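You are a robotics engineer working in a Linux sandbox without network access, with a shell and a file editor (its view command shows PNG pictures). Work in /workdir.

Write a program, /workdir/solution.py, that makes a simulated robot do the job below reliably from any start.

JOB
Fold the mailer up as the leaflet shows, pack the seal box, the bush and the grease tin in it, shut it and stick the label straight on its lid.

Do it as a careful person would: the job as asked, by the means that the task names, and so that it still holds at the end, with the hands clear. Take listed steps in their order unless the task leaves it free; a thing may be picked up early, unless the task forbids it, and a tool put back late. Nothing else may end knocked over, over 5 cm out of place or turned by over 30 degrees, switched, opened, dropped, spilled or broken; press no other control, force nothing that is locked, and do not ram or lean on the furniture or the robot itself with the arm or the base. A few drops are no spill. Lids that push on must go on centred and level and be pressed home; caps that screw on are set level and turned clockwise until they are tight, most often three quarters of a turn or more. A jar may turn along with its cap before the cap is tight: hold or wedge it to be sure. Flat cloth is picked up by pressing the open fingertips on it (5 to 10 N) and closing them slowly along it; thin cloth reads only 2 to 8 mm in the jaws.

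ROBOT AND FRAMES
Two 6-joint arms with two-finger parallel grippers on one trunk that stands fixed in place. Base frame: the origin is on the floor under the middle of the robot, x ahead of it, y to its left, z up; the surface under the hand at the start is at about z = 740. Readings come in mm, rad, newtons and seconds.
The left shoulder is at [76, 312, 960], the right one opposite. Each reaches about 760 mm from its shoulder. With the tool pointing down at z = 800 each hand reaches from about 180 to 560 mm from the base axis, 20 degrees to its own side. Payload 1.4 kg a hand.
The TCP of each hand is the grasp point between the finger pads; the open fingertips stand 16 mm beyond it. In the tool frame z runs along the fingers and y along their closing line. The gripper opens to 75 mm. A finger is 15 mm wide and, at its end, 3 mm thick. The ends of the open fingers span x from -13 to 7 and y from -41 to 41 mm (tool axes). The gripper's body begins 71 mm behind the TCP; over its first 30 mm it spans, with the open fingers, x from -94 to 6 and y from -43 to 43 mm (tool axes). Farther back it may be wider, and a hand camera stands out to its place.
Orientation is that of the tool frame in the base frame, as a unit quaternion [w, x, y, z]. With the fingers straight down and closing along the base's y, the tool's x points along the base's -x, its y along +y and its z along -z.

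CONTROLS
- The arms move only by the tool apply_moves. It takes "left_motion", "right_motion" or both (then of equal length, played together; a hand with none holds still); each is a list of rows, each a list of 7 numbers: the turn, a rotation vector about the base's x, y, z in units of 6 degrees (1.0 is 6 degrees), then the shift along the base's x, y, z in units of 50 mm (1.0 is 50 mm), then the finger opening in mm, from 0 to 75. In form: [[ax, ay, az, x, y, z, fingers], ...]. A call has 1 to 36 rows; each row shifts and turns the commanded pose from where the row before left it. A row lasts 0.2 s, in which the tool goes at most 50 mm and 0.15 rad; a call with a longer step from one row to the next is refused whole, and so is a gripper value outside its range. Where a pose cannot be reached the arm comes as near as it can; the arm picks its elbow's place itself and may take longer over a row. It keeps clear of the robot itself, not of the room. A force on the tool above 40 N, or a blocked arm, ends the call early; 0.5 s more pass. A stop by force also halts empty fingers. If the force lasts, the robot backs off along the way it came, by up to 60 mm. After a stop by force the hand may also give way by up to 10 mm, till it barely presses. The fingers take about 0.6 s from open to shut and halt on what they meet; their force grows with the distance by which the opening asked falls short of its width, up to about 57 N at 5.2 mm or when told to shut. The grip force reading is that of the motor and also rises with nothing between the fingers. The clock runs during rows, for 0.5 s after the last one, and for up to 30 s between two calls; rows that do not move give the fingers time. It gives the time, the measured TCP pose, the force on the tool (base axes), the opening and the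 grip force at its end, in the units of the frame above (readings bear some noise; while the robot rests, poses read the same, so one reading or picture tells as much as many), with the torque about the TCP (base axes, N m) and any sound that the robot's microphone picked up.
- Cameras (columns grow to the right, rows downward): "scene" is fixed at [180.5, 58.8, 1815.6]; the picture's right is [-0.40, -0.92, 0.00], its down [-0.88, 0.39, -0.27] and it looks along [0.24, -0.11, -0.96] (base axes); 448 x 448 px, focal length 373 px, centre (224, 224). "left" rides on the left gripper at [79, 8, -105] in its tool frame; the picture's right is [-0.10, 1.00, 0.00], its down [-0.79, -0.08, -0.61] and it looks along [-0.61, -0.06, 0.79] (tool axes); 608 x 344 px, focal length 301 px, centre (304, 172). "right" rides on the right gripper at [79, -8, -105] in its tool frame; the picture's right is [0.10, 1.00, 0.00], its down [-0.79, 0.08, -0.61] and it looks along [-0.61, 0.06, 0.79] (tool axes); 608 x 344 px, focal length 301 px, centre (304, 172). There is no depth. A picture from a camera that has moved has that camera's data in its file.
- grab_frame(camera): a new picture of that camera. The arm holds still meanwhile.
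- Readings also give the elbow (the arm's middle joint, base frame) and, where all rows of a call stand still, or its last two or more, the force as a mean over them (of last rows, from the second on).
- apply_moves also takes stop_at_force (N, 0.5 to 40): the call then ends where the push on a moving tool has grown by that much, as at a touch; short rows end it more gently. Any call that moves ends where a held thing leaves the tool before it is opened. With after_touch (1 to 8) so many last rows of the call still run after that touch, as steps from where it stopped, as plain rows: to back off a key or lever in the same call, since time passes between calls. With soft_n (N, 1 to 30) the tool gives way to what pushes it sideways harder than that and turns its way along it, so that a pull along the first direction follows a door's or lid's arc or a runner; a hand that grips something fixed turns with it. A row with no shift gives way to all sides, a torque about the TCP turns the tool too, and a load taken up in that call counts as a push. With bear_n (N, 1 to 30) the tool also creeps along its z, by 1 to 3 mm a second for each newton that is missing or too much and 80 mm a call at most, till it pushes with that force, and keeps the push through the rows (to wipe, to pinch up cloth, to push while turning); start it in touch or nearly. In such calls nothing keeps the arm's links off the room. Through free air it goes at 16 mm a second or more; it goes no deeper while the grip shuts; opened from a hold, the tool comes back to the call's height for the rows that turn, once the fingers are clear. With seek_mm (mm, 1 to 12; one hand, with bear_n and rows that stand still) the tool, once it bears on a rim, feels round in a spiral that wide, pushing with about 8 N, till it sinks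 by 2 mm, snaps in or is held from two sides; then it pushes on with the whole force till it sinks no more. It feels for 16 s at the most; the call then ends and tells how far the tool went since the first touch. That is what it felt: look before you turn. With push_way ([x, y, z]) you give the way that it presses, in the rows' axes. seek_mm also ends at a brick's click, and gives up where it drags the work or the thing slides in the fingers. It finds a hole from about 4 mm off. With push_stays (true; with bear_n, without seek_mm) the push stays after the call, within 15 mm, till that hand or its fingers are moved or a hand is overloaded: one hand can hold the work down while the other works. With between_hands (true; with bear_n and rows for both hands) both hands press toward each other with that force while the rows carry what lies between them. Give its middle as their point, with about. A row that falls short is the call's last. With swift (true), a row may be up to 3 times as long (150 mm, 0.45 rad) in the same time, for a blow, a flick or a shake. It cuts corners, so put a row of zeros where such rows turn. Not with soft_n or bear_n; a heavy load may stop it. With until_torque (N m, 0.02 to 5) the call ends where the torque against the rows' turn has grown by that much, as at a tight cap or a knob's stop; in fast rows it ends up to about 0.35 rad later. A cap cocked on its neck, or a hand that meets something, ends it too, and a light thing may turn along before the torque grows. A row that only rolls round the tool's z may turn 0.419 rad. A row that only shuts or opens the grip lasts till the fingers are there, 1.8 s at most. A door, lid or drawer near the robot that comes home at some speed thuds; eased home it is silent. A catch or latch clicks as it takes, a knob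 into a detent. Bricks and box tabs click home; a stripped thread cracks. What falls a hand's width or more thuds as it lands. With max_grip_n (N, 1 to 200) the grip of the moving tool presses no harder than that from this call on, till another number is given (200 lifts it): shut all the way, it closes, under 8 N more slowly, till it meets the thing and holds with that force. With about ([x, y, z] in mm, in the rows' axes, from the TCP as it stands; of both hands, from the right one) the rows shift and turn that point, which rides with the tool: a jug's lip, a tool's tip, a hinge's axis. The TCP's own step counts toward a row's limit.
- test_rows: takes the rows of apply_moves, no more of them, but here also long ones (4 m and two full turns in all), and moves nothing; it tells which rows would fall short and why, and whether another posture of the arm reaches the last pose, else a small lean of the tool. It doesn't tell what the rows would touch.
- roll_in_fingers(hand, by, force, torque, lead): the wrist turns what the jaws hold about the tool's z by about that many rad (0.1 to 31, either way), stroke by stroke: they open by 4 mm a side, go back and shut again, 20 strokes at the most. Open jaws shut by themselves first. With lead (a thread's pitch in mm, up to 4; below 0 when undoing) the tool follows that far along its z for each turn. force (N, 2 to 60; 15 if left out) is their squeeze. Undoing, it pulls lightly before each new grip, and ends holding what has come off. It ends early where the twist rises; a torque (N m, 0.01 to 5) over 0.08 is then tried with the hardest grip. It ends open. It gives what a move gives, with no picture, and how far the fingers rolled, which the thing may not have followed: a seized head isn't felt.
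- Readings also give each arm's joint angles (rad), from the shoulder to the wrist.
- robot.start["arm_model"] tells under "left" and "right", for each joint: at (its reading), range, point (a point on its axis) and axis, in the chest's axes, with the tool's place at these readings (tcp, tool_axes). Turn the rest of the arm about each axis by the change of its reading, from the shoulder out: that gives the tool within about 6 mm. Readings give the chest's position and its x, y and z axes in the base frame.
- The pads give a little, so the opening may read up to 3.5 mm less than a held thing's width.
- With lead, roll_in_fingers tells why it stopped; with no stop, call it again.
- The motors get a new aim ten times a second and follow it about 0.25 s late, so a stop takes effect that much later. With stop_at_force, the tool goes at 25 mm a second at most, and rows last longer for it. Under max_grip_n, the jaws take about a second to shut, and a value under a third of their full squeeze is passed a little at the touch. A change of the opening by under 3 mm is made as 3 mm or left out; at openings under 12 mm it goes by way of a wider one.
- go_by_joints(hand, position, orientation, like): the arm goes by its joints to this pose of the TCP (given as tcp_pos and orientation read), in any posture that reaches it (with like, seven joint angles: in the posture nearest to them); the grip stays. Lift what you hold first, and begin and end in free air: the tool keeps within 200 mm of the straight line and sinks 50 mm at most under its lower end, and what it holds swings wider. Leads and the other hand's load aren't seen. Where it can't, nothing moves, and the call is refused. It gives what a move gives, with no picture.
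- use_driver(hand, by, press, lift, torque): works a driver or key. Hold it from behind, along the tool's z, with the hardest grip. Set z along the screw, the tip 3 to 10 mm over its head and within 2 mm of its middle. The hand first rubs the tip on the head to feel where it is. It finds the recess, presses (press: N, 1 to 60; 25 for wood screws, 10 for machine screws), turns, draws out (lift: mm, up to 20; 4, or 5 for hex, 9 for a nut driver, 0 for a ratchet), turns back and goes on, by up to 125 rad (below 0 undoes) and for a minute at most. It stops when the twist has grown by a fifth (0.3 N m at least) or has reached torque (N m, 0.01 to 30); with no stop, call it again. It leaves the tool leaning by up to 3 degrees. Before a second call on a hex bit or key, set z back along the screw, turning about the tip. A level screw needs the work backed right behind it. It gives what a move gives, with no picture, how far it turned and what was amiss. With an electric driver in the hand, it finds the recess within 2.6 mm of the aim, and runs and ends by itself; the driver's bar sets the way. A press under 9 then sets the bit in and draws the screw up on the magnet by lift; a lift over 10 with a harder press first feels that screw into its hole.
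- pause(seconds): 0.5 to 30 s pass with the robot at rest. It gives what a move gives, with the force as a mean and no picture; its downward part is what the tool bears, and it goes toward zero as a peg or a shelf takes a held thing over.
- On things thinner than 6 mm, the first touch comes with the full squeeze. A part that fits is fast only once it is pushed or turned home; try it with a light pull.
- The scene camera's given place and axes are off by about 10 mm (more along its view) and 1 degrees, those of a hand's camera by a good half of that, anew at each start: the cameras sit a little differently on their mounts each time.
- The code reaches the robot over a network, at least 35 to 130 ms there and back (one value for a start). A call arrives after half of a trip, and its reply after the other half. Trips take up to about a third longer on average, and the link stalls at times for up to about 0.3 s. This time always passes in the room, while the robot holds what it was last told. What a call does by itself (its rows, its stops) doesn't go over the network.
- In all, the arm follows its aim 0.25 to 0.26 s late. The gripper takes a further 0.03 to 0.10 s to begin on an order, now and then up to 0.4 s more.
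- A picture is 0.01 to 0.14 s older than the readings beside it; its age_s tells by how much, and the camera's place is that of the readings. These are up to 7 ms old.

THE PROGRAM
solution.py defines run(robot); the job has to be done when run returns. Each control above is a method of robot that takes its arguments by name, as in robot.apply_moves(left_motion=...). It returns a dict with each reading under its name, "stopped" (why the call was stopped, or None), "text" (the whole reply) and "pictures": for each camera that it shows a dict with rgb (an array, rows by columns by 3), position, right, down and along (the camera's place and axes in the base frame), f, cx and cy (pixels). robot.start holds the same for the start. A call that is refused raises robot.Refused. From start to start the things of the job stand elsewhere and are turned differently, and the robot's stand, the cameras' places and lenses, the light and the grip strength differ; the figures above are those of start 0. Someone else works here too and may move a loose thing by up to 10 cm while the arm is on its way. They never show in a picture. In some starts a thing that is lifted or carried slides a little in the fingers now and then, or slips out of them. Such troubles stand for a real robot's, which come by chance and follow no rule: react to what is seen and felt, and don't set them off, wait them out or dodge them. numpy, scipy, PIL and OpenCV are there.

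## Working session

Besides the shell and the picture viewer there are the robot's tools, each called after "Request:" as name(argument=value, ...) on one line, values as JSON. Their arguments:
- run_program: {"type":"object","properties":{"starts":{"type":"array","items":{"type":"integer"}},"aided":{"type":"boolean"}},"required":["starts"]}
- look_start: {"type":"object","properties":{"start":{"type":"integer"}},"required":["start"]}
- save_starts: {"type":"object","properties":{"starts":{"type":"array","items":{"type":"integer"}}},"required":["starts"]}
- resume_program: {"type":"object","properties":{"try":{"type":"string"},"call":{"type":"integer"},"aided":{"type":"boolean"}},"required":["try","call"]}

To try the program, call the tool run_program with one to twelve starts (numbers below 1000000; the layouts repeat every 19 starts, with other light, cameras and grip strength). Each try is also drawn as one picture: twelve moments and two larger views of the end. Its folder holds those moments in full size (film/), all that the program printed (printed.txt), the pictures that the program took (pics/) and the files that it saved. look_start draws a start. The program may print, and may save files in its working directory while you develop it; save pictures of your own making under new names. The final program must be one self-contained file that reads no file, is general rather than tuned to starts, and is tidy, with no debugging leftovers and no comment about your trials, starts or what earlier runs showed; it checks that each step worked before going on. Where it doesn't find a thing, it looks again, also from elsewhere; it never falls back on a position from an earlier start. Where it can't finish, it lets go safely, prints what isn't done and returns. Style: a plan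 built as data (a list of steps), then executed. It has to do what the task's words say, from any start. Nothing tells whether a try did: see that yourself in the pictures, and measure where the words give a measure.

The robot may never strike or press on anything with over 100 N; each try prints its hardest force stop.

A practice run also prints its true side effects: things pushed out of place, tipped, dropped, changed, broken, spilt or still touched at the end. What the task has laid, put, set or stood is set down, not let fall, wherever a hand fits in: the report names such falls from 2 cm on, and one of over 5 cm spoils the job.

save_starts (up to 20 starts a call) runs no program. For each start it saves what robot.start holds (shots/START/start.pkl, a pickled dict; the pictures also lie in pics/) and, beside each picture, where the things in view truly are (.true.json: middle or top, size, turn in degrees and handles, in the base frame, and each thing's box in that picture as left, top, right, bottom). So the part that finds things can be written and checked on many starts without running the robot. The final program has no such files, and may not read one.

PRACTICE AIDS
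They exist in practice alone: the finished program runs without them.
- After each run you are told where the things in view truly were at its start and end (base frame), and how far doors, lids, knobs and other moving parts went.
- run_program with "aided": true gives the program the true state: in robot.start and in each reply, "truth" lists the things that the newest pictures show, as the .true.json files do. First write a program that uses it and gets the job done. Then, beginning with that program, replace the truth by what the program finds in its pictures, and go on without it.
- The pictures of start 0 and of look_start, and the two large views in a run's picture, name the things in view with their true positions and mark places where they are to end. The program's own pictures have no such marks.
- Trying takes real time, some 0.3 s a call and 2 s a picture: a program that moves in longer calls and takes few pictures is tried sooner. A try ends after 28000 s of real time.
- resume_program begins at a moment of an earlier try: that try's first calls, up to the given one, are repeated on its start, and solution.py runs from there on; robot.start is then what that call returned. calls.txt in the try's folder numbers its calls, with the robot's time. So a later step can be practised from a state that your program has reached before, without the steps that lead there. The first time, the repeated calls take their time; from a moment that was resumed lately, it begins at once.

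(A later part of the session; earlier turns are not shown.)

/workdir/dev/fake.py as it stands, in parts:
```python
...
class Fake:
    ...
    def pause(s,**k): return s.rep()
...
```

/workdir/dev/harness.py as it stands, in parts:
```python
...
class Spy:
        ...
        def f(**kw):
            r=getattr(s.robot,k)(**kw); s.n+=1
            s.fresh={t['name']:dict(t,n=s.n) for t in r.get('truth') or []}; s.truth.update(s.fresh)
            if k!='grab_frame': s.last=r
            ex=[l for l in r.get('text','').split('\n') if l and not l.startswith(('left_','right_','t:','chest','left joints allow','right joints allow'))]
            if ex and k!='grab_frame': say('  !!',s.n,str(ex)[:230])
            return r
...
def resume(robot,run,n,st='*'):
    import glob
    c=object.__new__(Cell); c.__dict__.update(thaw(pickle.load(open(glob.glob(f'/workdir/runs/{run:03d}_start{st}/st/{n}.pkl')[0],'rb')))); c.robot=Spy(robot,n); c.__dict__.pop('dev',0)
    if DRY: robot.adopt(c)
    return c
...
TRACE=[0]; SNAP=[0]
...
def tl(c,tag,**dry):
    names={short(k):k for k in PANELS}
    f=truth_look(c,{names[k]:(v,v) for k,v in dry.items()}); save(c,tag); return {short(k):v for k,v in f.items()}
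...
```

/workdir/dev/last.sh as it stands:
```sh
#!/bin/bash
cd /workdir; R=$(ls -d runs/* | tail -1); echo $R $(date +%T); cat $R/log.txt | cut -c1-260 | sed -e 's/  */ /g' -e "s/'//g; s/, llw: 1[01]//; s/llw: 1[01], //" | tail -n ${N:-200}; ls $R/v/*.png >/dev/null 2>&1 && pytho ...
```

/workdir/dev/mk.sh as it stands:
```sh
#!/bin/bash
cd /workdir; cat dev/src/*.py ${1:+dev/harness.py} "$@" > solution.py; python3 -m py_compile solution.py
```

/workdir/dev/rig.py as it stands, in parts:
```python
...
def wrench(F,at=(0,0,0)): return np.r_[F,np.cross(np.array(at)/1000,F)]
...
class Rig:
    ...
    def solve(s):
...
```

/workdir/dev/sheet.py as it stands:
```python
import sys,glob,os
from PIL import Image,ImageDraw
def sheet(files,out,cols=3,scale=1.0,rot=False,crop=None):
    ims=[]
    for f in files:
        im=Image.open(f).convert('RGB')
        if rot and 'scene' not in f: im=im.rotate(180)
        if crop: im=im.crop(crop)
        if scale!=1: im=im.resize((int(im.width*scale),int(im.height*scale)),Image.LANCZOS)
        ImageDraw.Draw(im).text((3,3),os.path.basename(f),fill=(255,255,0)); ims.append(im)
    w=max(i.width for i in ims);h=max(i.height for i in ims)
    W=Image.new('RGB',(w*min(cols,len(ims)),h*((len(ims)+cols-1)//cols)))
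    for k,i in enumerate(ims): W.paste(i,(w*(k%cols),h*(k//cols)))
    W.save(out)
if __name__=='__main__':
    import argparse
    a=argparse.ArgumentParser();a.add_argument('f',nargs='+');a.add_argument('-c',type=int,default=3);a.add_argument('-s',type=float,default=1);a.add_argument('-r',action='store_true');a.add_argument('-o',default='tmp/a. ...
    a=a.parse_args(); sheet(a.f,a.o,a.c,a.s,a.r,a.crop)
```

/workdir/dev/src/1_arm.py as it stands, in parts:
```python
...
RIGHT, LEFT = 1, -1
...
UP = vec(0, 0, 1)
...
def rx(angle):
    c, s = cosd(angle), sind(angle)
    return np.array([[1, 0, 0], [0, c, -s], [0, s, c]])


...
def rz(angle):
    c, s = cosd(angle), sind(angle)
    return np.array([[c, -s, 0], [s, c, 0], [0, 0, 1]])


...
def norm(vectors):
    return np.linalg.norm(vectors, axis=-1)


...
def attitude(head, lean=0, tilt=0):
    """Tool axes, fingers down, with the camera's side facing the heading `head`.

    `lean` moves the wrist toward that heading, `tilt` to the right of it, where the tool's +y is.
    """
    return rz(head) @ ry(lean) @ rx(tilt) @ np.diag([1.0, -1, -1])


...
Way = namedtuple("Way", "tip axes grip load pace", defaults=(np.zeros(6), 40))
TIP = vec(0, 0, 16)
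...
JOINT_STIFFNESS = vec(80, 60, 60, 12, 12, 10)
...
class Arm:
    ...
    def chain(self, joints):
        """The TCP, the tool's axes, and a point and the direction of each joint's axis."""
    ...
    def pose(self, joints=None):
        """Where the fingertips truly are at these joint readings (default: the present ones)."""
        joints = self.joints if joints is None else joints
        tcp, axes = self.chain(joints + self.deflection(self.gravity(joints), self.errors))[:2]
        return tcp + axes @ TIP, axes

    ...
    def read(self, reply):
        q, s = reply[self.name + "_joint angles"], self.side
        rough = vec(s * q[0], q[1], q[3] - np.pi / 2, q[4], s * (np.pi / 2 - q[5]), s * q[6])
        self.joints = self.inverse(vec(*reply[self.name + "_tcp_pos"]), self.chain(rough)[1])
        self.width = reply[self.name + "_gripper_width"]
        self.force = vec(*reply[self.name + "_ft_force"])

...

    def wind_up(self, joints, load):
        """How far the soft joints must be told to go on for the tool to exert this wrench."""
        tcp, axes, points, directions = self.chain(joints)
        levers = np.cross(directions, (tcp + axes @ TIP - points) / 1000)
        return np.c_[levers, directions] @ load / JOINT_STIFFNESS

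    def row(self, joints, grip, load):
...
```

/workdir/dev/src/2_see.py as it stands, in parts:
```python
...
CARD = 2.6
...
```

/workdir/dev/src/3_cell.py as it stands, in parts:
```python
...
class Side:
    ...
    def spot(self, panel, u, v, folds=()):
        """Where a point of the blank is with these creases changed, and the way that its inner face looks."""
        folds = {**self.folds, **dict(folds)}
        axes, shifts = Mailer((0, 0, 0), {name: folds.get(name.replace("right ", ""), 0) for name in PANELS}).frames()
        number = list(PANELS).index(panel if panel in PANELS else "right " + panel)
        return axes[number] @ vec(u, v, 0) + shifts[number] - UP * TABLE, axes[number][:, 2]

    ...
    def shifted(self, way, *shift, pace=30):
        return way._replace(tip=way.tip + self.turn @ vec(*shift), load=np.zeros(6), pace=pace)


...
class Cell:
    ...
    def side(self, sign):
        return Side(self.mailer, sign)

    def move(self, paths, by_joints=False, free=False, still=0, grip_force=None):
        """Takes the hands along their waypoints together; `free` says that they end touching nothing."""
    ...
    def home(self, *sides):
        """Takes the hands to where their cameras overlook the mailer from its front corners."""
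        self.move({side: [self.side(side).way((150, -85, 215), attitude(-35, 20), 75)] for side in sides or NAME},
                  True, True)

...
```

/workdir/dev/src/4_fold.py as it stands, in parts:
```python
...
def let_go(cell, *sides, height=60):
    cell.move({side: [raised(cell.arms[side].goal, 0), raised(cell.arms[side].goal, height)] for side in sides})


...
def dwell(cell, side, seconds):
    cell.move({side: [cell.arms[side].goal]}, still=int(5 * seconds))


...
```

```bash
cd /workdir; python3 - <<'E'
p='dev/src/1_arm.py'; s=open(p).read()
s=s.replace('''    def wind_up(self, joints, load):
        """How far the soft joints must be told to go on for the tool to exert this wrench."""
        tcp, axes, points, directions = self.chain(joints)
        levers = np.cross(directions, (tcp + axes @ TIP - points) / 1000)
        return np.c_[levers, directions] @ load / JOINT_STIFFNESS
''','''    def levers(self, joints):
        """The joints' torques for each unit of a wrench at the fingertips."""
        tcp, axes, points, directions = self.chain(joints)
        return np.c_[np.cross(directions, (tcp + axes @ TIP - points) / 1000), directions]

    def wind_up(self, joints, load):
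        """How far the soft joints must be told to go on for the tool to exert this wrench."""
        return self.levers(joints) @ load / JOINT_STIFFNESS

    def lacking_force(self):
        """The further force that would bring the fingertips to their goal."""
        levers = self.levers(self.joints)[:, :3]
        return np.linalg.solve(1000 * levers.T / JOINT_STIFFNESS @ levers + np.eye(3), self.goal.tip - self.pose()[0])
''')
open(p,'w').write(s)
E
cat > dev/src/5_lid.py <<'E'


# ---------------------------------------------------------------- the lid

def follow(cell, side, ways, most, grip_force=None):
    """Takes a hand through these poses against the card's spring, adding up to `most` of what force it lacks."""
    extra = np.zeros(3)
    for way in ways:
        cell.move({side: [way._replace(load=way.load + np.r_[extra, 0, 0, 0])]}, grip_force=grip_force)
        extra = extra + 0.8 * cell.arms[side].lacking_force()
        extra *= min(1, most / (norm(extra) + 1e-9))


def withdrawn(way, distance, grip=None):
    return Way(way.tip - distance * way.axes[:, 2], way.axes, way.grip if grip is None else grip, pace=30)


def anchor(cell, side):
    """Grips a side wall and presses it on the table. Returns the waypoints that leave it."""
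    frame = cell.side(side)
    grasp = frame.way((87, -16, 44), attitude(-90, 50), 38, pace=15)
    above = frame.shifted(grasp, 0, -20, 55)
    cell.move({side: [above]}, True, True)
    cell.move({side: [grasp]})
    cell.move({side: [grasp._replace(grip=0)]}, still=5, grip_force=25)
    cell.move({side: [grasp._replace(grip=0, load=np.r_[-16 * UP, 0, 0, 0])]})
    return [grasp._replace(grip=0)] + [grasp] * 3 + [above]


def turn_over(cell, side, grasp, start, peak):
    """Grips a flap and turns it about its crease; `grasp` gives the hand's pose for an angle. Returns its rest."""
    rest = 0.5 * peak + 9
    cell.move({side: [withdrawn(grasp(start), 60, 50)]}, True, True)
    cell.move({side: [grasp(start)._replace(grip=50)]})
    cell.move({side: [grasp(start)]}, still=5, grip_force=30)
    follow(cell, side, [grasp(angle) for angle in np.linspace(start, peak, 6)[[1, 2, 3, 4, 5, 5]]], 3)
    dwell(cell, side, 2)
    cell.move({side: [grasp(angle) for angle in np.linspace(peak - 10, rest, 3)]})
    cell.move({side: [grasp(rest)._replace(grip=40)] * 3 + [withdrawn(grasp(rest), 65, 40)]}, grip_force=200)
    return rest


def pincher(frame, flap, u, v, axes, angle, lid=None, gap=0, push=0):
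    """The pose in which one fingertip holds a flap of the lid at this angle while the other finger backs the lid."""
    folds, across = {flap: angle, "lid": frame.folds["lid"] if lid is None else lid}, -axes[:, 1]
    point, inward = frame.spot(flap, u, v, folds)
    point = point - inward * (gap + CARD / 2 + 7 * abs(inward @ axes[:, 0]) + 3 * max(0, -inward @ across))
    corner, lid_inward = frame.spot("lid", min(u, 80), min(v, 218.3), folds)
    grip = max((corner - point) @ across, (corner - point) @ lid_inward / (across @ lid_inward))
    grip += CARD / 2 + gap / 2 + np.interp(angle, (85, 115), (10, 0))
    return frame.way(point, axes, np.clip(grip, 14, 75), 1, push * (inward - (inward @ across) * across), 10)


def pinch_over(cell, side, way, start, peak, push):
    """Pinches a half-folded flap against the lid, so that it stays square when let go."""
    entry, clear = way(start, gap=14), way(85, gap=10)
    cell.move({side: [withdrawn(entry, 30)]}, True, True)
    cell.move({side: [entry]})
    follow(cell, side, [way(angle, push=push) for angle in [*np.linspace(start + 6, peak, 7), peak]], 7, 16)
    dwell(cell, side, 5)
    cell.move({side: [way(angle) for angle in np.linspace(peak - 8, 85, 5)] + [clear, withdrawn(clear, 40)]},
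              grip_force=200)


def crease_wing(cell, side, peak=156):
    frame = cell.side(side)
    start = frame.folds["lid wing"]

    def grasp(angle):
        point = frame.spot("lid wing", 106, 180, {"lid wing": angle})[0]
        return frame.way(point, rx(frame.folds["back wall"] + frame.folds["lid"] - 90) @ rz(-angle) @ attitude(0, 48), 0, pace=18)

    def way(angle, **options):
        return pincher(frame, "lid wing", 115, 176, attitude(0, 58), angle, **options)

    leave = anchor(cell, -side)
    if start < 55:
        start = turn_over(cell, side, grasp, start, 112)
    pinch_over(cell, side, way, start, peak, 2)
    cell.move({-side: leave}, grip_force=200)


def crease_tuck(cell, side, peak=148):
    frame = cell.side(side)
    start, lid = frame.folds["tuck flap"], frame.folds["lid"]
    upright = 90 - frame.folds["back wall"]

    def grasp(angle):
        leaning = np.interp(angle, (start, 92), (lid, upright - 19))
        point = frame.spot("tuck flap", 30, 244, {"tuck flap": angle, "lid": leaning})[0]
        return frame.way(point, rx(angle + leaning - upright) @ attitude(0, 44), 0, pace=18)

    def way(angle, **options):
        return pincher(frame, "tuck flap", 10, 255, attitude(0, 42, 10), angle, lid, **options)

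    leave = anchor(cell, -side)
    if start < 50:
        start, lid = turn_over(cell, side, grasp, start, 92), upright - 6
    pinch_over(cell, side, way, start, peak, 2.5)
    cell.move({-side: leave}, grip_force=200)


def shut_lid(cell, side):
    """Pinches the tuck flap in, leads it past the front wall, and presses the lid down."""
    frame = cell.side(side)
    lid, tuck = frame.folds["lid"], frame.folds["tuck flap"]

    def way(lid, tuck, **options):
        return pincher(frame, "tuck flap", 0, 251, attitude(0, 35, 10 + 0.28 * lid), tuck, lid, **options)

    def presser(lid, grip, push):
        point, inward = frame.spot("lid", 0, 188, {"lid": lid})
        return frame.way(point - 5 * inward, attitude(0, 35, 29), grip, -1, push * inward, 6)

    entry = way(lid, tuck, gap=12)
    cell.move({side: [withdrawn(entry, 30)]}, True, True)
    cell.move({side: [entry]})
    follow(cell, side, [way(lid, angle, push=2.5) for angle in np.linspace(tuck + 5, 120, 3)]
           + [way(angle, 120, push=3) for angle in np.linspace(lid, 71, 9)], 6, 16)
    cell.move({side: [presser(71, 44, 3), presser(73, 62, 4)]}, grip_force=200)
    cell.move({side: [presser(80, 62, 5), presser(91, 62, 7), presser(92, 62, 12)]}, still=15)
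    let_go(cell, side)
E
cat > dev/x5.py <<'E'
@guard
def run(robot):
    c=resume(robot,55,369,5); c.mailer.folds.update({'left back ear':90,'back wall':89})
    TRACE[0]=99
    crease_wing(c,RIGHT); f=tl(c,'rw',rlw=88)
    crease_wing(c,LEFT); f=tl(c,'lw',llw=88)
    crease_tuck(c,RIGHT); f=tl(c,'tuck',tf=85)
    if min(f['rlw'],f['llw'],f['tf'])>75:
        SNAP[0]=1; shut_lid(c,RIGHT); f=tl(c,'shut',l=90)
E
dev/mk.sh dev/x5.py && python3 dev/fake.py 5 | sed 's/traced2:[0-9]*\///' | grep -v "^ *follow.*{'[lr] finger \(tf\|[lr]lw\)': ([-0-9]*, '[0-9/]*')}$"
```

```text
-- 5
   anchor:1171 {'l finger low': (-3, '1/1')}
   anchor:1172 {'l finger low': (-3, '6/6')}
   crease_wing:1226 {'l finger low': (-3, '6/11')}
== call 399 t=51 rw
   anchor:1171 {'r finger row': (-4, '1/1')}
   anchor:1172 {'r finger row': (-4, '1/6')}
   crease_wing:1226 {'r finger row': (-4, '1/11')}
== call 429 t=101 lw
   anchor:1171 {'l finger low': (-3, '1/1')}
   anchor:1172 {'l finger low': (-3, '6/6')}
   follow:1155 {'r finger tf': (-2, '2/3'), 'r body rlw': (4, '3/3')}
   follow:1155 {'r finger tf': (-1, '1/1'), 'r body rlw': (4, '1/1')}
   dwell:938 {'r finger tf': (-1, '1/1'), 'r body rlw': (4, '1/1')}
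   turn_over:1184 {'r finger tf': (-3, '1/6')}
   turn_over:1185 {'r finger tf': (-3, '3/6')}
   follow:1155 {'r body tf': (-1, '2/2'), 'r finger tf': (-3, '2/2')}
   follow:1155 {'r finger tf': (-1, '1/1'), 'r body tf': (-7, '1/1')}
   follow:1155 {'r body tf': (-12, '1/1')}
   follow:1155 {'r body tf': (-12, '1/1')}
   dwell:938 {'r body tf': (-12, '1/1')}
   pinch_over:1207 {'r body tf': (-10, '1/11'), 'r finger tf': (-2, '2/11')}
   crease_tuck:1246 {'l finger low': (-3, '6/11')}
== call 459 t=149 tuck
== call 477 t=172 shut
dry ok
```

Request:
resume_program(try="055_start5", call=369, aided=true)

```text
start 5: the program ran to its end; ended at 842 s after 99 calls; force stops 0; side effects: none; picture: runs/057_start5/film.png
truly, at the start (base frame, mm): mailer middle [440.0, -51.0, 741.0], turned -91.0 degrees; seal box middle [476.0, 268.0, 748.0], turned -32.0 degrees; mailer inside top [444.0, -51.0, 743.0], turned -91.0 degrees; bush middle [608.0, 206.0, 749.0], turned 171.0 degrees; grease tin middle [608.0, 294.0, 749.0], turned -75.0 degrees; label middle [626.0, -426.0, 815.0], turned -94.0 degrees; mailer front wall middle [357.0, -50.0, 741.0], turned to 0.0 degrees (shut 90.0, open 0.0); mailer right front ear middle [357.0, -161.0, 741.0], turned to -0.0 degrees (shut 90.0, open 0.0); mailer left front ear middle [359.0, 61.0, 741.0], turned to -0.0 degrees (shut 90.0, open 0.0); mailer right outer wall middle [439.0, -171.0, 741.0], turned to -0.0 degrees (shut 90.0, open 0.0); mailer right wall top middle [438.0, -204.0, 741.0], turned to 0.0 degrees (shut 90.0, open 0.0); mailer left outer wall middle [441.0, 70.0, 741.0], turned to -0.0 degrees (shut 90.0, open 0.0); mailer right inner wall middle [438.0, -236.0, 741.0], turned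 to 0.0 degrees (shut 90.0, open 0.0); mailer left wall top middle [442.0, 103.0, 741.0], turned to 0.0 degrees (shut 90.0, open 0.0); mailer back wall middle [524.0, -51.0, 741.0], turned to -0.0 degrees (shut 90.0, open 0.0); mailer right back ear middle [521.0, -163.0, 741.0], turned to 0.0 degrees (shut 90.0, open 0.0)
truly, at the end (base frame, mm): mailer middle [441.0, -9.0, 741.0], turned -95.0 degrees; seal box middle [476.0, 268.0, 748.0], turned -32.0 degrees; mailer inside top [445.0, -9.0, 743.0], turned -95.0 degrees; bush middle [608.0, 206.0, 749.0], turned 171.0 degrees; grease tin middle [608.0, 294.0, 749.0], turned -75.0 degrees; label middle [626.0, -426.0, 815.0], turned -94.0 degrees; mailer right lid wing middle [463.0, -90.0, 852.0], turned to 93.3 degrees (shut 90.0, open 0.0); mailer left lid wing middle [477.0, 67.0, 852.0], turned to 91.1 degrees (shut 90.0, open 0.0); mailer tuck flap middle [468.0, -12.0, 921.0], turned to 50.6 degrees (shut 90.0, open 0.0); mailer right wall top middle [433.0, -96.0, 801.0], turned to 79.8 degrees (shut 90.0, open 0.0); mailer left wall top middle [448.0, 78.0, 801.0], turned to 83.2 degrees (shut 90.0, open 0.0); mailer right outer wall middle [432.0, -100.0, 771.0], turned to 89.6 degrees (shut 90.0, open 0.0); mailer right inner wall middle [433.0, -93.0, 773.0], turned to 99.4 degrees (shut 90.0, open 0.0); mailer left outer wall middle [449.0, 82.0, 771.0], turned to 89.6 degrees (shut 90.0, open 0.0); mailer left inner wall middle [448.0, 75.0, 772.0], turned to 96.0 degrees (shut 90.0, open 0.0); mailer lid middle [491.0, -14.0, 853.0], turned to 1.5 degrees (shut 90.0, open 0.0)
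truly, parts that move: mailer front wall turns from 90 (shut) to 0 (open) degrees: 0 at the start, 0 to 89.5 on the way, 89.5 at the end; mailer right front ear turns from 90 (shut) to 0 (open) degrees: -0 at the start, -0 to -0 on the way, -0 at the end; mailer left front ear turns from 90 (shut) to 0 (open) degrees: -0 at the start, -0 to -0 on the way, -0 at the end; mailer right outer wall turns from 90 (shut) to 0 (open) degrees: -0 at the start, -0 to 90.4 on the way, 89.6 at the end; mailer right wall top turns from 90 (shut) to 0 (open) degrees: 0 at the start, 0 to 80.6 on the way, 79.8 at the end; mailer left outer wall turns from 90 (shut) to 0 (open) degrees: -0 at the start, -0 to 90.4 on the way, 89.6 at the end; mailer right inner wall turns from 90 (shut) to 0 (open) degrees: 0 at the start, 0 to 99.9 on the way, 99.4 at the end; mailer left wall top turns from 90 (shut) to 0 (open) degrees: 0 at the start, 0 to 83.8 on the way, 83.2 at the end
```

```bash
cd /workdir; sed -i 's/| sed -e /| sed -e "s\/\\(.lfe\\|.rfe\\|.lbe\\|.rbe\\|.low\\|.row\\|.liw\\|.riw\\|.lwt\\|.rwt\\).: [0-9]*,* *\/${KEEP:+\&}\/g" -e /' dev/last.sh; dev/last.sh 5 0.55 25 | cut -c1-150
```

```text
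runs/057_start5 02:58:33
 373 l at [-87 -16 44] err [ 0.6 -5.5 -8.1] F [ 0.3 -2.3 21.4] cmd [ 0. 0. -16.] w 9 {fw: 89, llw: -2, bw: 90, }
 378 r at [ 98 38 128] err [ 0.7 0.2 -1.1] F [-1. 3.3 -0.6] cmd [ 0. -0.1 0.2] w 2 {rlw: 43, fw: 89, llw: -2, }
 379 r at [ 90 32 128] err [ 1.8 0.2 -1.2] F [ 1.6 -2.2 -0.3] cmd [-0. -0.2 0.4] w 2 {rlw: 66, fw: 89, llw: -2, }
 380 r at [ 80 30 128] err [ 2.5 0.6 -0.2] F [ 1.9 -1.3 -0.3] cmd [-0.2 -0.3 0.5] w 2 {rlw: 88, fw: 89, llw: -2, }
 381 r at [ 70 32 128] err [2.3 0.8 0.8] F [ 3.1 -1.5 -0.7] cmd [-0.4 -0.4 0.5] w 2 {rlw: 111, fw: 90, llw: -2, }
 382 r at [ 70 32 128] err [2. 0.8 0.9] F [ 2.3 -0.4 -1.5] cmd [-0.7 -0.5 0.4] w 2 {rlw: 111, fw: 90, llw: -2, }
 383 r at [ 70 32 128] err [2. 0.8 0.9] F [ 1.1 -1.1 -0.7] cmd [-0.7 -0.5 0.4] w 2 {rlw: 111, fw: 90, llw: -2, }
 388 r at [ 97 46 124] err [-3.9 0.5 0.2] F [1. 1.2 0.1] cmd [-1.9 -0. 0. ] w 43 {rlw: 78, fw: 90, llw: -2, }
 389 r at [ 88 45 124] err [-0.8 1.5 0.5] F [0.7 0.4 0. ] cmd [-1.1 -0.3 0.3] w 46 {rlw: 88, fw: 90, llw: -2, }
 390 r at [ 79 42 124] err [ 0.2 -1.4 -2.3] F [ 0.5 -0.1 0.8] cmd [-0.8 -0.5 0.4] w 43 {rlw: 101, fw: 90, llw: -2, }
 391 r at [ 70 40 124] err [ 1.2 -2.1 -1. ] F [ 0.8 1.1 -0.4] cmd [-0.6 -0.4 0.6] w 37 {rlw: 112, fw: 90, llw: -2, }
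 392 r at [ 62 42 124] err [ 1.3 -0.4 -0.4] F [ 1.7 -2.1 -2.4] cmd [-0.7 -0.1 0.6] w 29 {rlw: 131, fw: 90, llw: -2, }
 393 r at [ 55 45 124] err [ 0.9 -0.9 -0.6] F [ 0.4 -0.9 0.6] cmd [-0.6 -0. 0.5] w 25 {rlw: 142, fw: 90, llw: -2, }
 394 r at [ 49 48 124] err [ 0.9 -0.3 -0.3] F [ 0.8 -1.4 0.8] cmd [-0.4 0.1 0.4] w 17 {rlw: 158, fw: 90, llw: -2, }
 395 r at [ 49 48 124] err [ 0.4 -0.3 -0.3] F [ 1.4 -0.8 0.1] cmd [-0.6 0.2 0.4] w 17 {rlw: 159, fw: 90, llw: -2, }
 396 r at [ 49 48 124] err [ 0.4 -0.3 -0.3] F [ 1. -0.5 -0.2] cmd [-0.6 0.2 0.4] w 17 {rlw: 158, fw: 90, llw: -2, }
 402 at [438. -8. -95.] {fw: 89, bw: 89, rlw: 93, llw: -2, }
== call 402 t=722 rw
 406 r at [ 87 -16 44] err [ 1. -6.9 -9.1] F [-1.2 -1.6 18.4] cmd [ 0. 0. -16.] w 9 {rlw: 93, fw: 90, bw: 90, }
 411 l at [-99 39 128] err [ 0.2 -0.5 0.1] F [-0.6 0.9 2.3] cmd [-0.3 0. 0.1] w 2 {llw: 43, rlw: 93, fw: 90, }
 412 l at [-90 33 128] err [-1. 0.5 -0.2] F [-0.4 -0.5 2.5] cmd [-0.3 0.1 0.1] w 2 {llw: 65, rlw: 93, fw: 90, l: -2, }
 413 l at [-80 31 128] err [-1.3 0. 0.6] F [-0.9 -1. -0.5] cmd [-0.2 0. 0.1] w 2 {llw: 88, rlw: 93, fw: 90, }
 414 l at [-70 33 128] err [-1.7 0. 0.6] F [-1.6 -2.5 0.6] cmd [-0. 0.1 -0.1] w 2 {llw: 111, rlw: 93, fw: 90, }
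 415 l at [-70 33 128] err [-1.4 0.4 1.1] F [-0.6 -1.2 0.2] cmd [ 0.2 0.2 -0.2] w 2 {llw: 112, l: -2, rlw: 93, fw: 90, }
 416 l at [-70 33 128] err [-1.4 0.4 1.1] F [-1.6 0.5 0.4] cmd [ 0.2 0.2 -0.2] w 2 {llw: 112, l: -2, rlw: 93, fw: 90, }
 421 l at [-97 47 124] err [ 4.7 -0.9 0.7] F [-1.4 1.3 0.1] cmd [1.9 0. 0. ] w 43 {llw: 77, rlw: 93, fw: 90, }
 422 l at [-88 46 124] err [ 2.3 -0.1 0. ] F [-1. 0.9 -0.5] cmd [ 1.2 -0. 0.1] w 46 {llw: 88, rlw: 93, fw: 90, }
 423 l at [-79 43 124] err [-1.4 -1. -1.7] F [-0.9 1.2 -1.1] cmd [ 0.7 -0.1 0.2] w 42 {llw: 97, rlw: 93, fw: 90, }
 424 l at [-70 41 124] err [-2. -1.9 -1.5] F [-1.3 -0. -0.2] cmd [ 0.8 -0. 0.3] w 36 {llw: 110, rlw: 93, fw: 90, }
 425 l at [-62 43 124] err [-2.3 -1.7 -1.5] F [-1.4 -0.8 -0.5] cmd [0.9 0.3 0.3] w 33 {llw: 123, rlw: 93, fw: 90, }
 426 l at [-55 46 124] err [-2.3 0.6 0.4] F [-1.5 2.9 0.2] cmd [1. 0.5 0.3] w 25 {llw: 141, l: -2, rlw: 93, fw: 90, }
 427 l at [-49 49 124] err [-2.6 0.7 0. ] F [-1.9 -1.8 1.9] cmd [1.1 0.6 0.1] w 16 {llw: 158, rlw: 93, fw: 90, }
 428 l at [-49 49 124] err [-0.8 1.5 0.7] F [-1.2 -1. -0.3] cmd [ 1.5 0.6 -0. ] w 19 {llw: 157, l: -2, rlw: 93, fw: 90, }
 429 l at [-49 49 124] err [-0.8 1.5 0.7] F [-1. -1.1 -0.5] cmd [ 1.5 0.6 -0. ] w 19 {llw: 156, l: -2, rlw: 93, fw: 90, }
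 435 at [439. -7. -95.] {fw: 89, bw: 89, rlw: 93, llw: 91, }
== call 435 t=783 lw
 439 l at [-87 -16 44] err [-0.1 -6.2 -8.1] F [-0.8 -1.4 20.4] cmd [ 0. 0. -16.] w 9 {llw: 91, fw: 90, bw: 90, }
 444 r at [ 30 58 187] err [ 1.4 -4.5 0.4] F [0.5 0.9 1.7] cmd [-0.5 1.2 -0.6] w 2 {tf: 32, llw: 91, rlw: 93, fw: 90, l: -3, bw: 88, }
 445 r at [ 30 59 182] err [ 1. 1.1 -0.3] F [-0.7 -0.5 2.8] cmd [-1.2 2.2 -1.1] w 2 {tf: 54, rlw: 93, l: -8, fw: 90, llw: 91, bw: 86, }
 446 r at [ 30 61 175] err [-0.4 -0.4 -0.5] F [ 0.6 -1.5 3. ] cmd [-1.3 2. -1.1] w 2 {tf: 72, rlw: 93, l: -11, fw: 90, llw: 91, bw: 86, }
 447 r at [ 30 65 167] err [-1.2 0.7 0.4] F [ 1.1 -3.7 2.6] cmd [-1.2 2. -1. ] w 2 {tf: 91, rlw: 93, l: -13, fw: 90, llw: 91, bw: 85, }
 448 r at [ 30 65 167] err [-0.6 1. 0.3] F [ 2. -1.6 1.7] cmd [-0.8 1.6 -0.9] w 2 {tf: 91, rlw: 93, l: -13, fw: 90, llw: 91, bw: 85, }
 449 r at [ 30 65 167] err [-0.9 0.5 0.3] F [ 1.6 -1.4 0.4] cmd [-0.8 1.6 -0.9] w 2 {tf: 91, rlw: 93, l: -13, fw: 90, llw: 91, bw: 85, }
 454 r at [ 12 60 195] err [ 4.8 0.9 -9.4] F [-1.5 0.7 0.6] cmd [ 0.2 0.2 -1.8] w 41 {tf: 52, llw: 91, fw: 90, rlw: 93, bw: 89, }
 455 r at [ 13 57 187] err [ 3. 1.9 -2.8] F [0.5 1.6 0.4] cmd [-0.1 -0.2 -1.2] w 46 {tf: 52, llw: 91, l: 2, fw: 90, rlw: 93, bw: 90, }
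 456 r at [ 13 54 179] err [-0.2 2.9 2.1] F [-0.6 1. 1.4] cmd [-0.4 -0.4 -1.2] w 46 {tf: 57, llw: 91, l: 4, fw: 90, rlw: 93, bw: 90, }
 457 r at [ 13 50 168] err [-3.2 5.4 7. ] F [-0.2 2.8 3. ] cmd [-0.4 -0.7 -1.3] w 43 {tf: 58, l: 6, llw: 91, fw: 90, rlw: 93, bw: 91, }
 458 r at [ 12 49 158] err [-2.2 5. 9.5] F [ 2.5 -0.5 4.9] cmd [-0.2 -1.1 -1.6] w 38 {tf: 51, l: 9, llw: 91, fw: 90, rlw: 93, bw: 91, }
 459 r at [ 12 51 149] err [-2.1 5.6 18.7] F [ 3.4 -0.8 7.8] cmd [-0.3 -1.3 -2.2] w 35 {tf: 51, l: 7, llw: 91, fw: 90, rlw: 93, bw: 91, }
 460 r at [ 12 55 141] err [-2.5 9.6 26.7] F [ 4.7 -0.2 10.4] cmd [-1.1 -1. -3.8] w 32 {tf: 51, l: 2, llw: 91, fw: 90, rlw: 93, bw: 91, }
 461 r at [ 12 55 141] err [-2.7 12.3 26.6] F [ 6.1 0.8 15.2] cmd [-2.1 -0.7 -6.5] w 32 {tf: 51, llw: 91, fw: 90, rlw: 93, bw: 91, }
 462 r at [ 12 55 141] err [-2.7 12.5 26.4] F [ 4.8 -1.2 13.1] cmd [-2.1 -0.7 -6.5] w 32 {tf: 51, llw: 91, fw: 90, rlw: 93, bw: 91, }
 468 at [441. -9. -95.] {fw: 89, bw: 89, tf: 51, rlw: 93, llw: 91, }
== call 468 t=842 tuck
```

View /workdir/tmp/a.png

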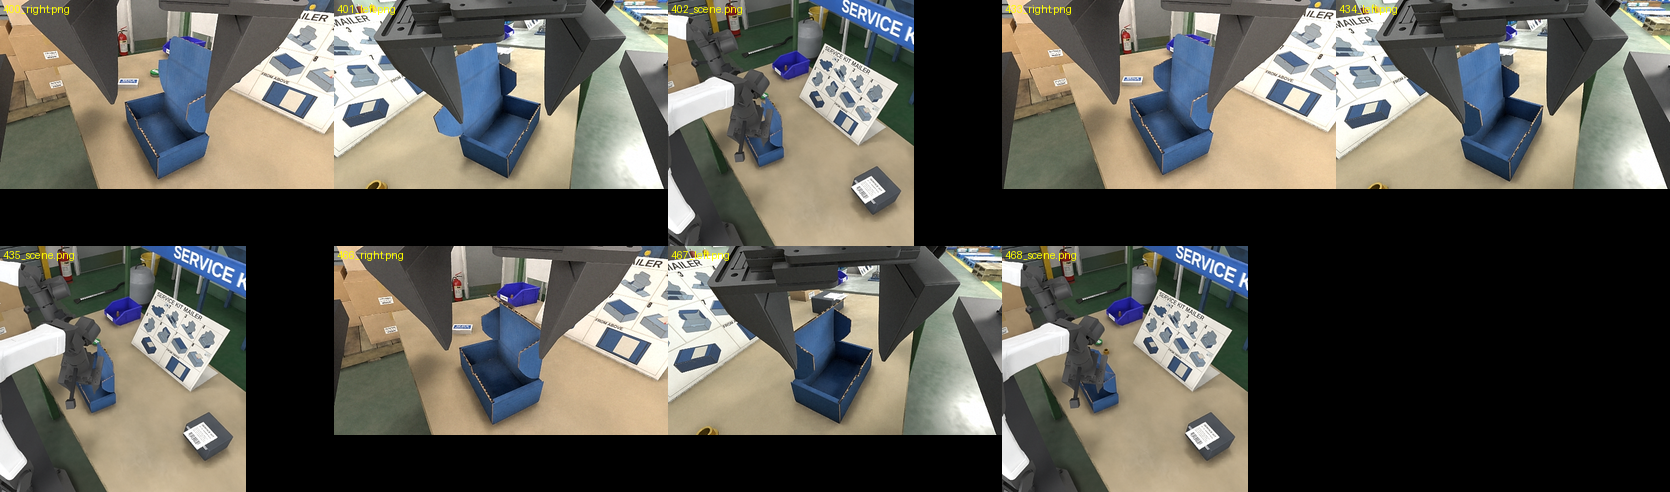

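```bash
cd /workdir; python3 - <<'E'
p='dev/src/5_lid.py'; s=open(p).read()
a=s.index('def pinch_over'); b=s.index('def crease_wing')
s=s[:a]+s[b:]
s=s.replace('''    pinch_over(cell, side, way, start, peak, 2)
''','''    entry, clear = way(start, gap=14), way(85, gap=10)
    cell.move({side: [withdrawn(entry, 30)]}, True, True)
    cell.move({side: [entry]})
    follow(cell, side, [way(angle, push=1.2) for angle in np.linspace(start + 10, peak, 6)], 5, 16)
    dwell(cell, side, 5)
    cell.move({side: [way(angle) for angle in np.linspace(peak - 8, 85, 5)] + [clear, withdrawn(clear, 40)]},
              grip_force=200)
''')
a=s.index('def crease_tuck')
s=s[:a]+'''def crease_tuck(cell, side, peak=94):
    """Bends the tuck flap forward as far as the wrist goes, leaning the lid back to add to it."""
    frame = cell.side(side)
    start, upright = frame.folds["tuck flap"], 90 - frame.folds["back wall"]

    def grasp(angle):
        lid = np.interp(angle, (start, peak), (frame.folds["lid"], upright - 21))
        point = frame.spot("tuck flap", 30, 244, {"tuck flap": angle, "lid": lid})[0]
        return frame.way(point, rx(angle + lid - upright) @ attitude(0, 44), 0, pace=18)

    leave = anchor(cell, -side)
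    turn_over(cell, side, grasp, start, peak)
    cell.move({-side: leave}, grip_force=200)


def shut_lid(cell, side):
    """Leads the lid down by its tuck flap, pinches the flap in past the front wall, and presses the lid home."""
    frame = cell.side(side)
    lid, tuck = frame.folds["lid"], frame.folds["tuck flap"]

    def way(lid, tuck, **options):
        axes = attitude(0, 35, np.interp(tuck, (70, 120), (8, 28)))
        return pincher(frame, "tuck flap", 0, np.interp(tuck, (90, 120), (258, 250)), axes, tuck, lid, **options)

    def presser(lid, grip, push, tilt=6):
        point, inward = frame.spot("lid", 0, 185, {"lid": lid})
        return frame.way(point - 5 * inward, attitude(0, 35, tilt), grip, -1, push * inward, 6)

    entry = way(lid, tuck, gap=12)
    cell.move({side: [withdrawn(entry, 25)]}, True, True)
    cell.move({side: [entry]})
    half_shut = max(lid, 44)
    follow(cell, side, [way(angle, tuck + 3, push=0.6) for angle in np.linspace(lid, half_shut, 6)]
           + [way(half_shut + 6 * k, tuck + (120 - tuck) * k, push=0.6 + 2 * k) for k in np.linspace(0.15, 1, 6)]
           + [way(angle, 120, push=2.6) for angle in (56, 63, 70, 70)], 5, 16)
    cell.move({side: [presser(70, 42, 2.5, 20), presser(72, 62, 3)]}, grip_force=200)
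    cell.move({side: [presser(80, 62, 4), presser(91, 62, 6), presser(92, 62, 12)]}, still=15)
    let_go(cell, side)
'''
open(p,'w').write(s)
E
cat > dev/x5.py <<'E'
@guard
def run(robot):
    c=resume(robot,57,468,5)
    TRACE[0]=99; SNAP[0]=1; shut_lid(c,RIGHT); f=tl(c,'shut',l=90); c.robot.pause(seconds=20); tl(c,'later')
E
dev/mk.sh dev/x5.py && python3 dev/fake.py 5 | sed 's/traced2:[0-9]*\///' | grep -v "^ *follow.*{'[lr] finger \(tf\|[lr]lw\)': ([-0-9]*, '[0-9/]*')}$"
```

```text
-- 5
   follow:1155 {'r body tf': (3, '2/2')}
   follow:1155 {'r body tf': (4, '1/2')}
== call 490 t=29 shut
== call 492 t=30 later
dry ok
```

Request:
resume_program(try="057_start5", call=468, aided=true)

```text
start 5: the program ran to its end; ended at 901 s after 48 calls; force stops 0; side effects: none; picture: runs/058_start5/film.png
truly, at the start (base frame, mm): mailer middle [440.0, -51.0, 741.0], turned -91.0 degrees; seal box middle [476.0, 268.0, 748.0], turned -32.0 degrees; mailer inside top [444.0, -51.0, 743.0], turned -91.0 degrees; bush middle [608.0, 206.0, 749.0], turned 171.0 degrees; grease tin middle [608.0, 294.0, 749.0], turned -75.0 degrees; label middle [626.0, -426.0, 815.0], turned -94.0 degrees; mailer front wall middle [357.0, -50.0, 741.0], turned to 0.0 degrees (shut 90.0, open 0.0); mailer right front ear middle [357.0, -161.0, 741.0], turned to -0.0 degrees (shut 90.0, open 0.0); mailer left front ear middle [359.0, 61.0, 741.0], turned to -0.0 degrees (shut 90.0, open 0.0); mailer right outer wall middle [439.0, -171.0, 741.0], turned to -0.0 degrees (shut 90.0, open 0.0); mailer right wall top middle [438.0, -204.0, 741.0], turned to 0.0 degrees (shut 90.0, open 0.0); mailer left outer wall middle [441.0, 70.0, 741.0], turned to -0.0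 degrees (shut 90.0, open 0.0); mailer right inner wall middle [438.0, -236.0, 741.0], turned to 0.0 degrees (shut 90.0, open 0.0); mailer left wall top middle [442.0, 103.0, 741.0], turned to 0.0 degrees (shut 90.0, open 0.0); mailer back wall middle [524.0, -51.0, 741.0], turned to -0.0 degrees (shut 90.0, open 0.0); mailer right back ear middle [521.0, -163.0, 741.0], turned to 0.0 degrees (shut 90.0, open 0.0)
truly, at the end (base frame, mm): mailer middle [470.0, -7.0, 741.0], turned -97.0 degrees; seal box middle [476.0, 268.0, 748.0], turned -32.0 degrees; mailer inside top [474.0, -7.0, 743.0], turned -97.0 degrees; bush middle [608.0, 206.0, 749.0], turned 171.0 degrees; grease tin middle [608.0, 294.0, 749.0], turned -75.0 degrees; label middle [626.0, -426.0, 815.0], turned -94.0 degrees; mailer tuck flap middle [412.0, 1.0, 859.0], turned to 40.2 degrees (shut 90.0, open 0.0); mailer left lid wing middle [477.0, 72.0, 814.0], turned to 91.0 degrees (shut 90.0, open 0.0); mailer right lid wing middle [458.0, -84.0, 814.0], turned to 93.3 degrees (shut 90.0, open 0.0); mailer right wall top middle [459.0, -94.0, 801.0], turned to 79.8 degrees (shut 90.0, open 0.0); mailer left wall top middle [481.0, 80.0, 801.0], turned to 83.2 degrees (shut 90.0, open 0.0); mailer right outer wall middle [459.0, -97.0, 771.0], turned to 89.6 degrees (shut 90.0, open 0.0); mailer left outer wall middle [481.0, 84.0, 771.0], turned to 89.6 degrees (shut 90.0, open 0.0); mailer right inner wall middle [460.0, -90.0, 773.0], turned to 99.4 degrees (shut 90.0, open 0.0); mailer lid middle [480.0, -8.0, 831.0], turned to 53.3 degrees (shut 90.0, open 0.0); mailer front wall middle [417.0, 0.0, 771.0], turned to 90.8 degrees (shut 90.0, open 0.0)
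truly, parts that move: mailer front wall turns from 90 (shut) to 0 (open) degrees: 0 at the start, 0 to 91 on the way, 90.8 at the end; mailer right front ear turns from 90 (shut) to 0 (open) degrees: -0 at the start, -0 to -0 on the way, -0 at the end; mailer left front ear turns from 90 (shut) to 0 (open) degrees: -0 at the start, -0 to -0 on the way, -0 at the end; mailer right outer wall turns from 90 (shut) to 0 (open) degrees: -0 at the start, -0 to 90.4 on the way, 89.6 at the end; mailer right wall top turns from 90 (shut) to 0 (open) degrees: 0 at the start, 0 to 80.6 on the way, 79.8 at the end; mailer left outer wall turns from 90 (shut) to 0 (open) degrees: -0 at the start, -0 to 90.4 on the way, 89.6 at the end; mailer right inner wall turns from 90 (shut) to 0 (open) degrees: 0 at the start, 0 to 99.9 on the way, 99.4 at the end; mailer left wall top turns from 90 (shut) to 0 (open) degrees: 0 at the start, 0 to 83.8 on the way, 83.2 at the end
```

```bash
cd /workdir; dev/last.sh 5 0.55 25 | cut -c1-150
```

```text
runs/058_start5 03:27:20
 471 r at [ 2 45 196] err [ 2.4 0.9 -3.7] F [-1.8 3. 1.3] cmd [ 0. 0. -0.4] w 39 {tf: 51, rlw: 93, llw: 91, bw: 91, fw: 90}
 473 r at [ 2 26 191] err [-0.5 4. 1.3] F [-0.8 2.3 1.4] cmd [-0.1 -0.2 -0.1] w 39 {tf: 51, l: 3, rlw: 93, llw: 91, bw: 91, fw: 90, }
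 475 r at [ 2 10 182] err [-0.9 3.6 4.3] F [-0.4 2.5 1.5] cmd [-0. -0.6 -0.1] w 44 {tf: 57, l: 8, rlw: 93, llw: 91, bw: 91, fw: 90, }
 477 r at [ 2 -6 171] err [-1.8 1.7 4.5] F [0.9 0.3 1.6] cmd [-0.1 -0.9 -0.5] w 47 {tf: 67, l: 12, rlw: 93, llw: 91, bw: 91, fw: 90, }
 479 r at [ 2 -20 157] err [-1.7 1.4 3.2] F [-0.7 1.4 2.4] cmd [-0.1 -0.9 -1. ] w 50 {tf: 76, l: 21, rlw: 93, llw: 91, bw: 91, fw: 90, }
 481 r at [ 2 -32 141] err [ 0.2 -2.6 0.6] F [ 1.7 -1. 2.4] cmd [-0. -0.9 -1.3] w 50 {tf: 78, l: 33, rlw: 93, llw: 91, fw: 90, bw: 91, }
 483 r at [ 2 -32 134] err [ 0.3 -4.7 -1. ] F [-0.3 -1.3 3.2] cmd [-0.2 -0.5 -1.9] w 53 {tf: 83, l: 37, rlw: 93, llw: 91, fw: 90, bw: 91, }
 485 r at [ 3 -28 124] err [ 0.3 -5.5 -4.1] F [ 0.6 -1. 3.2] cmd [-0.3 0.1 -2.3] w 57 {tf: 80, l: 45, rlw: 93, llw: 91, fw: 90, bw: 91, }
 487 r at [ 4 -25 117] err [ 1.7 -1.8 -3.2] F [-0.4 1.4 0.1] cmd [-0.1 0.7 -2.1] w 60 {tf: 77, l: 51, rlw: 93, fw: 90, llw: 91, bw: 91, }
 489 r at [ 5 -22 111] err [ 1.1 0.6 -0.8] F [-0.8 1.3 2.6] cmd [-0.3 0.9 -1.9] w 54 {tf: 76, l: 54, rlw: 93, fw: 90, llw: 91, bw: 91, }
 491 r at [ 5 -20 107] err [-0.4 2.5 1.1] F [-1.4 1.4 2.2] cmd [-0.5 0.9 -1.8] w 43 {tf: 73, l: 55, fw: 90, rlw: 93, llw: 91, bw: 91, }
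 493 r at [ 5 -17 105] err [-1.4 2.7 1.6] F [-0.7 0. 2.2] cmd [-0.6 0.7 -1.5] w 35 {tf: 69, l: 59, fw: 90, rlw: 93, llw: 91, bw: 91, }
 495 r at [ 5 -20 96] err [-2.7 2.3 2.2] F [-0.4 1.1 1.6] cmd [-0.4 0.2 -1.2] w 35 {tf: 62, l: 64, fw: 90, rlw: 93, llw: 91, bw: 91, }
 497 r at [ 5 -21 85] err [-2.5 2.7 3.2] F [0.4 0.7 2.1] cmd [-0. -0.3 -0.7] w 38 {tf: 57, l: 70, fw: 90, rlw: 93, llw: 91, bw: 91, }
 499 r at [ 6 -21 75] err [-1.5 1.7 2.6] F [ 0. -0.1 1.6] cmd [ 0.2 -0.7 -0.5] w 44 {tf: 52, fw: 90, l: 76, rlw: 93, llw: 91, bw: 91, }
 501 r at [ 6 -21 75] err [-1.4 1.4 0.8] F [ 1.1 -0.6 1.4] cmd [ 0.3 -0.8 -0.6] w 44 {tf: 51, fw: 90, l: 77, rlw: 93, llw: 91, bw: 91, }
 503 r at [ -2 -42 86] err [ 7.1 -10.5 -12.2] F [-1.9 1.1 1.6] cmd [ 0. -1. -2.8] w 62 {tf: 51, fw: 90, l: 83, rlw: 93, llw: 91, bw: 91}
 505 r at [ -2 -48 61] err [ 6.8 1.9 -1. ] F [ 1.9 -2.1 18.1] cmd [ 0. 0.2 -12. ] w 62 {tf: 27, fw: 91, l: 87, rlw: 93, llw: 91, bw: 91}
 511 at [470. -7. -97.] {fw: 91, bw: 91, l: 53, tf: 40, rlw: 93, llw: 91, }
== call 511 t=878 shut
 516 at [470. -7. -97.] {fw: 91, bw: 91, l: 53, tf: 40, rlw: 93, llw: 91, }
== call 516 t=900 later
```

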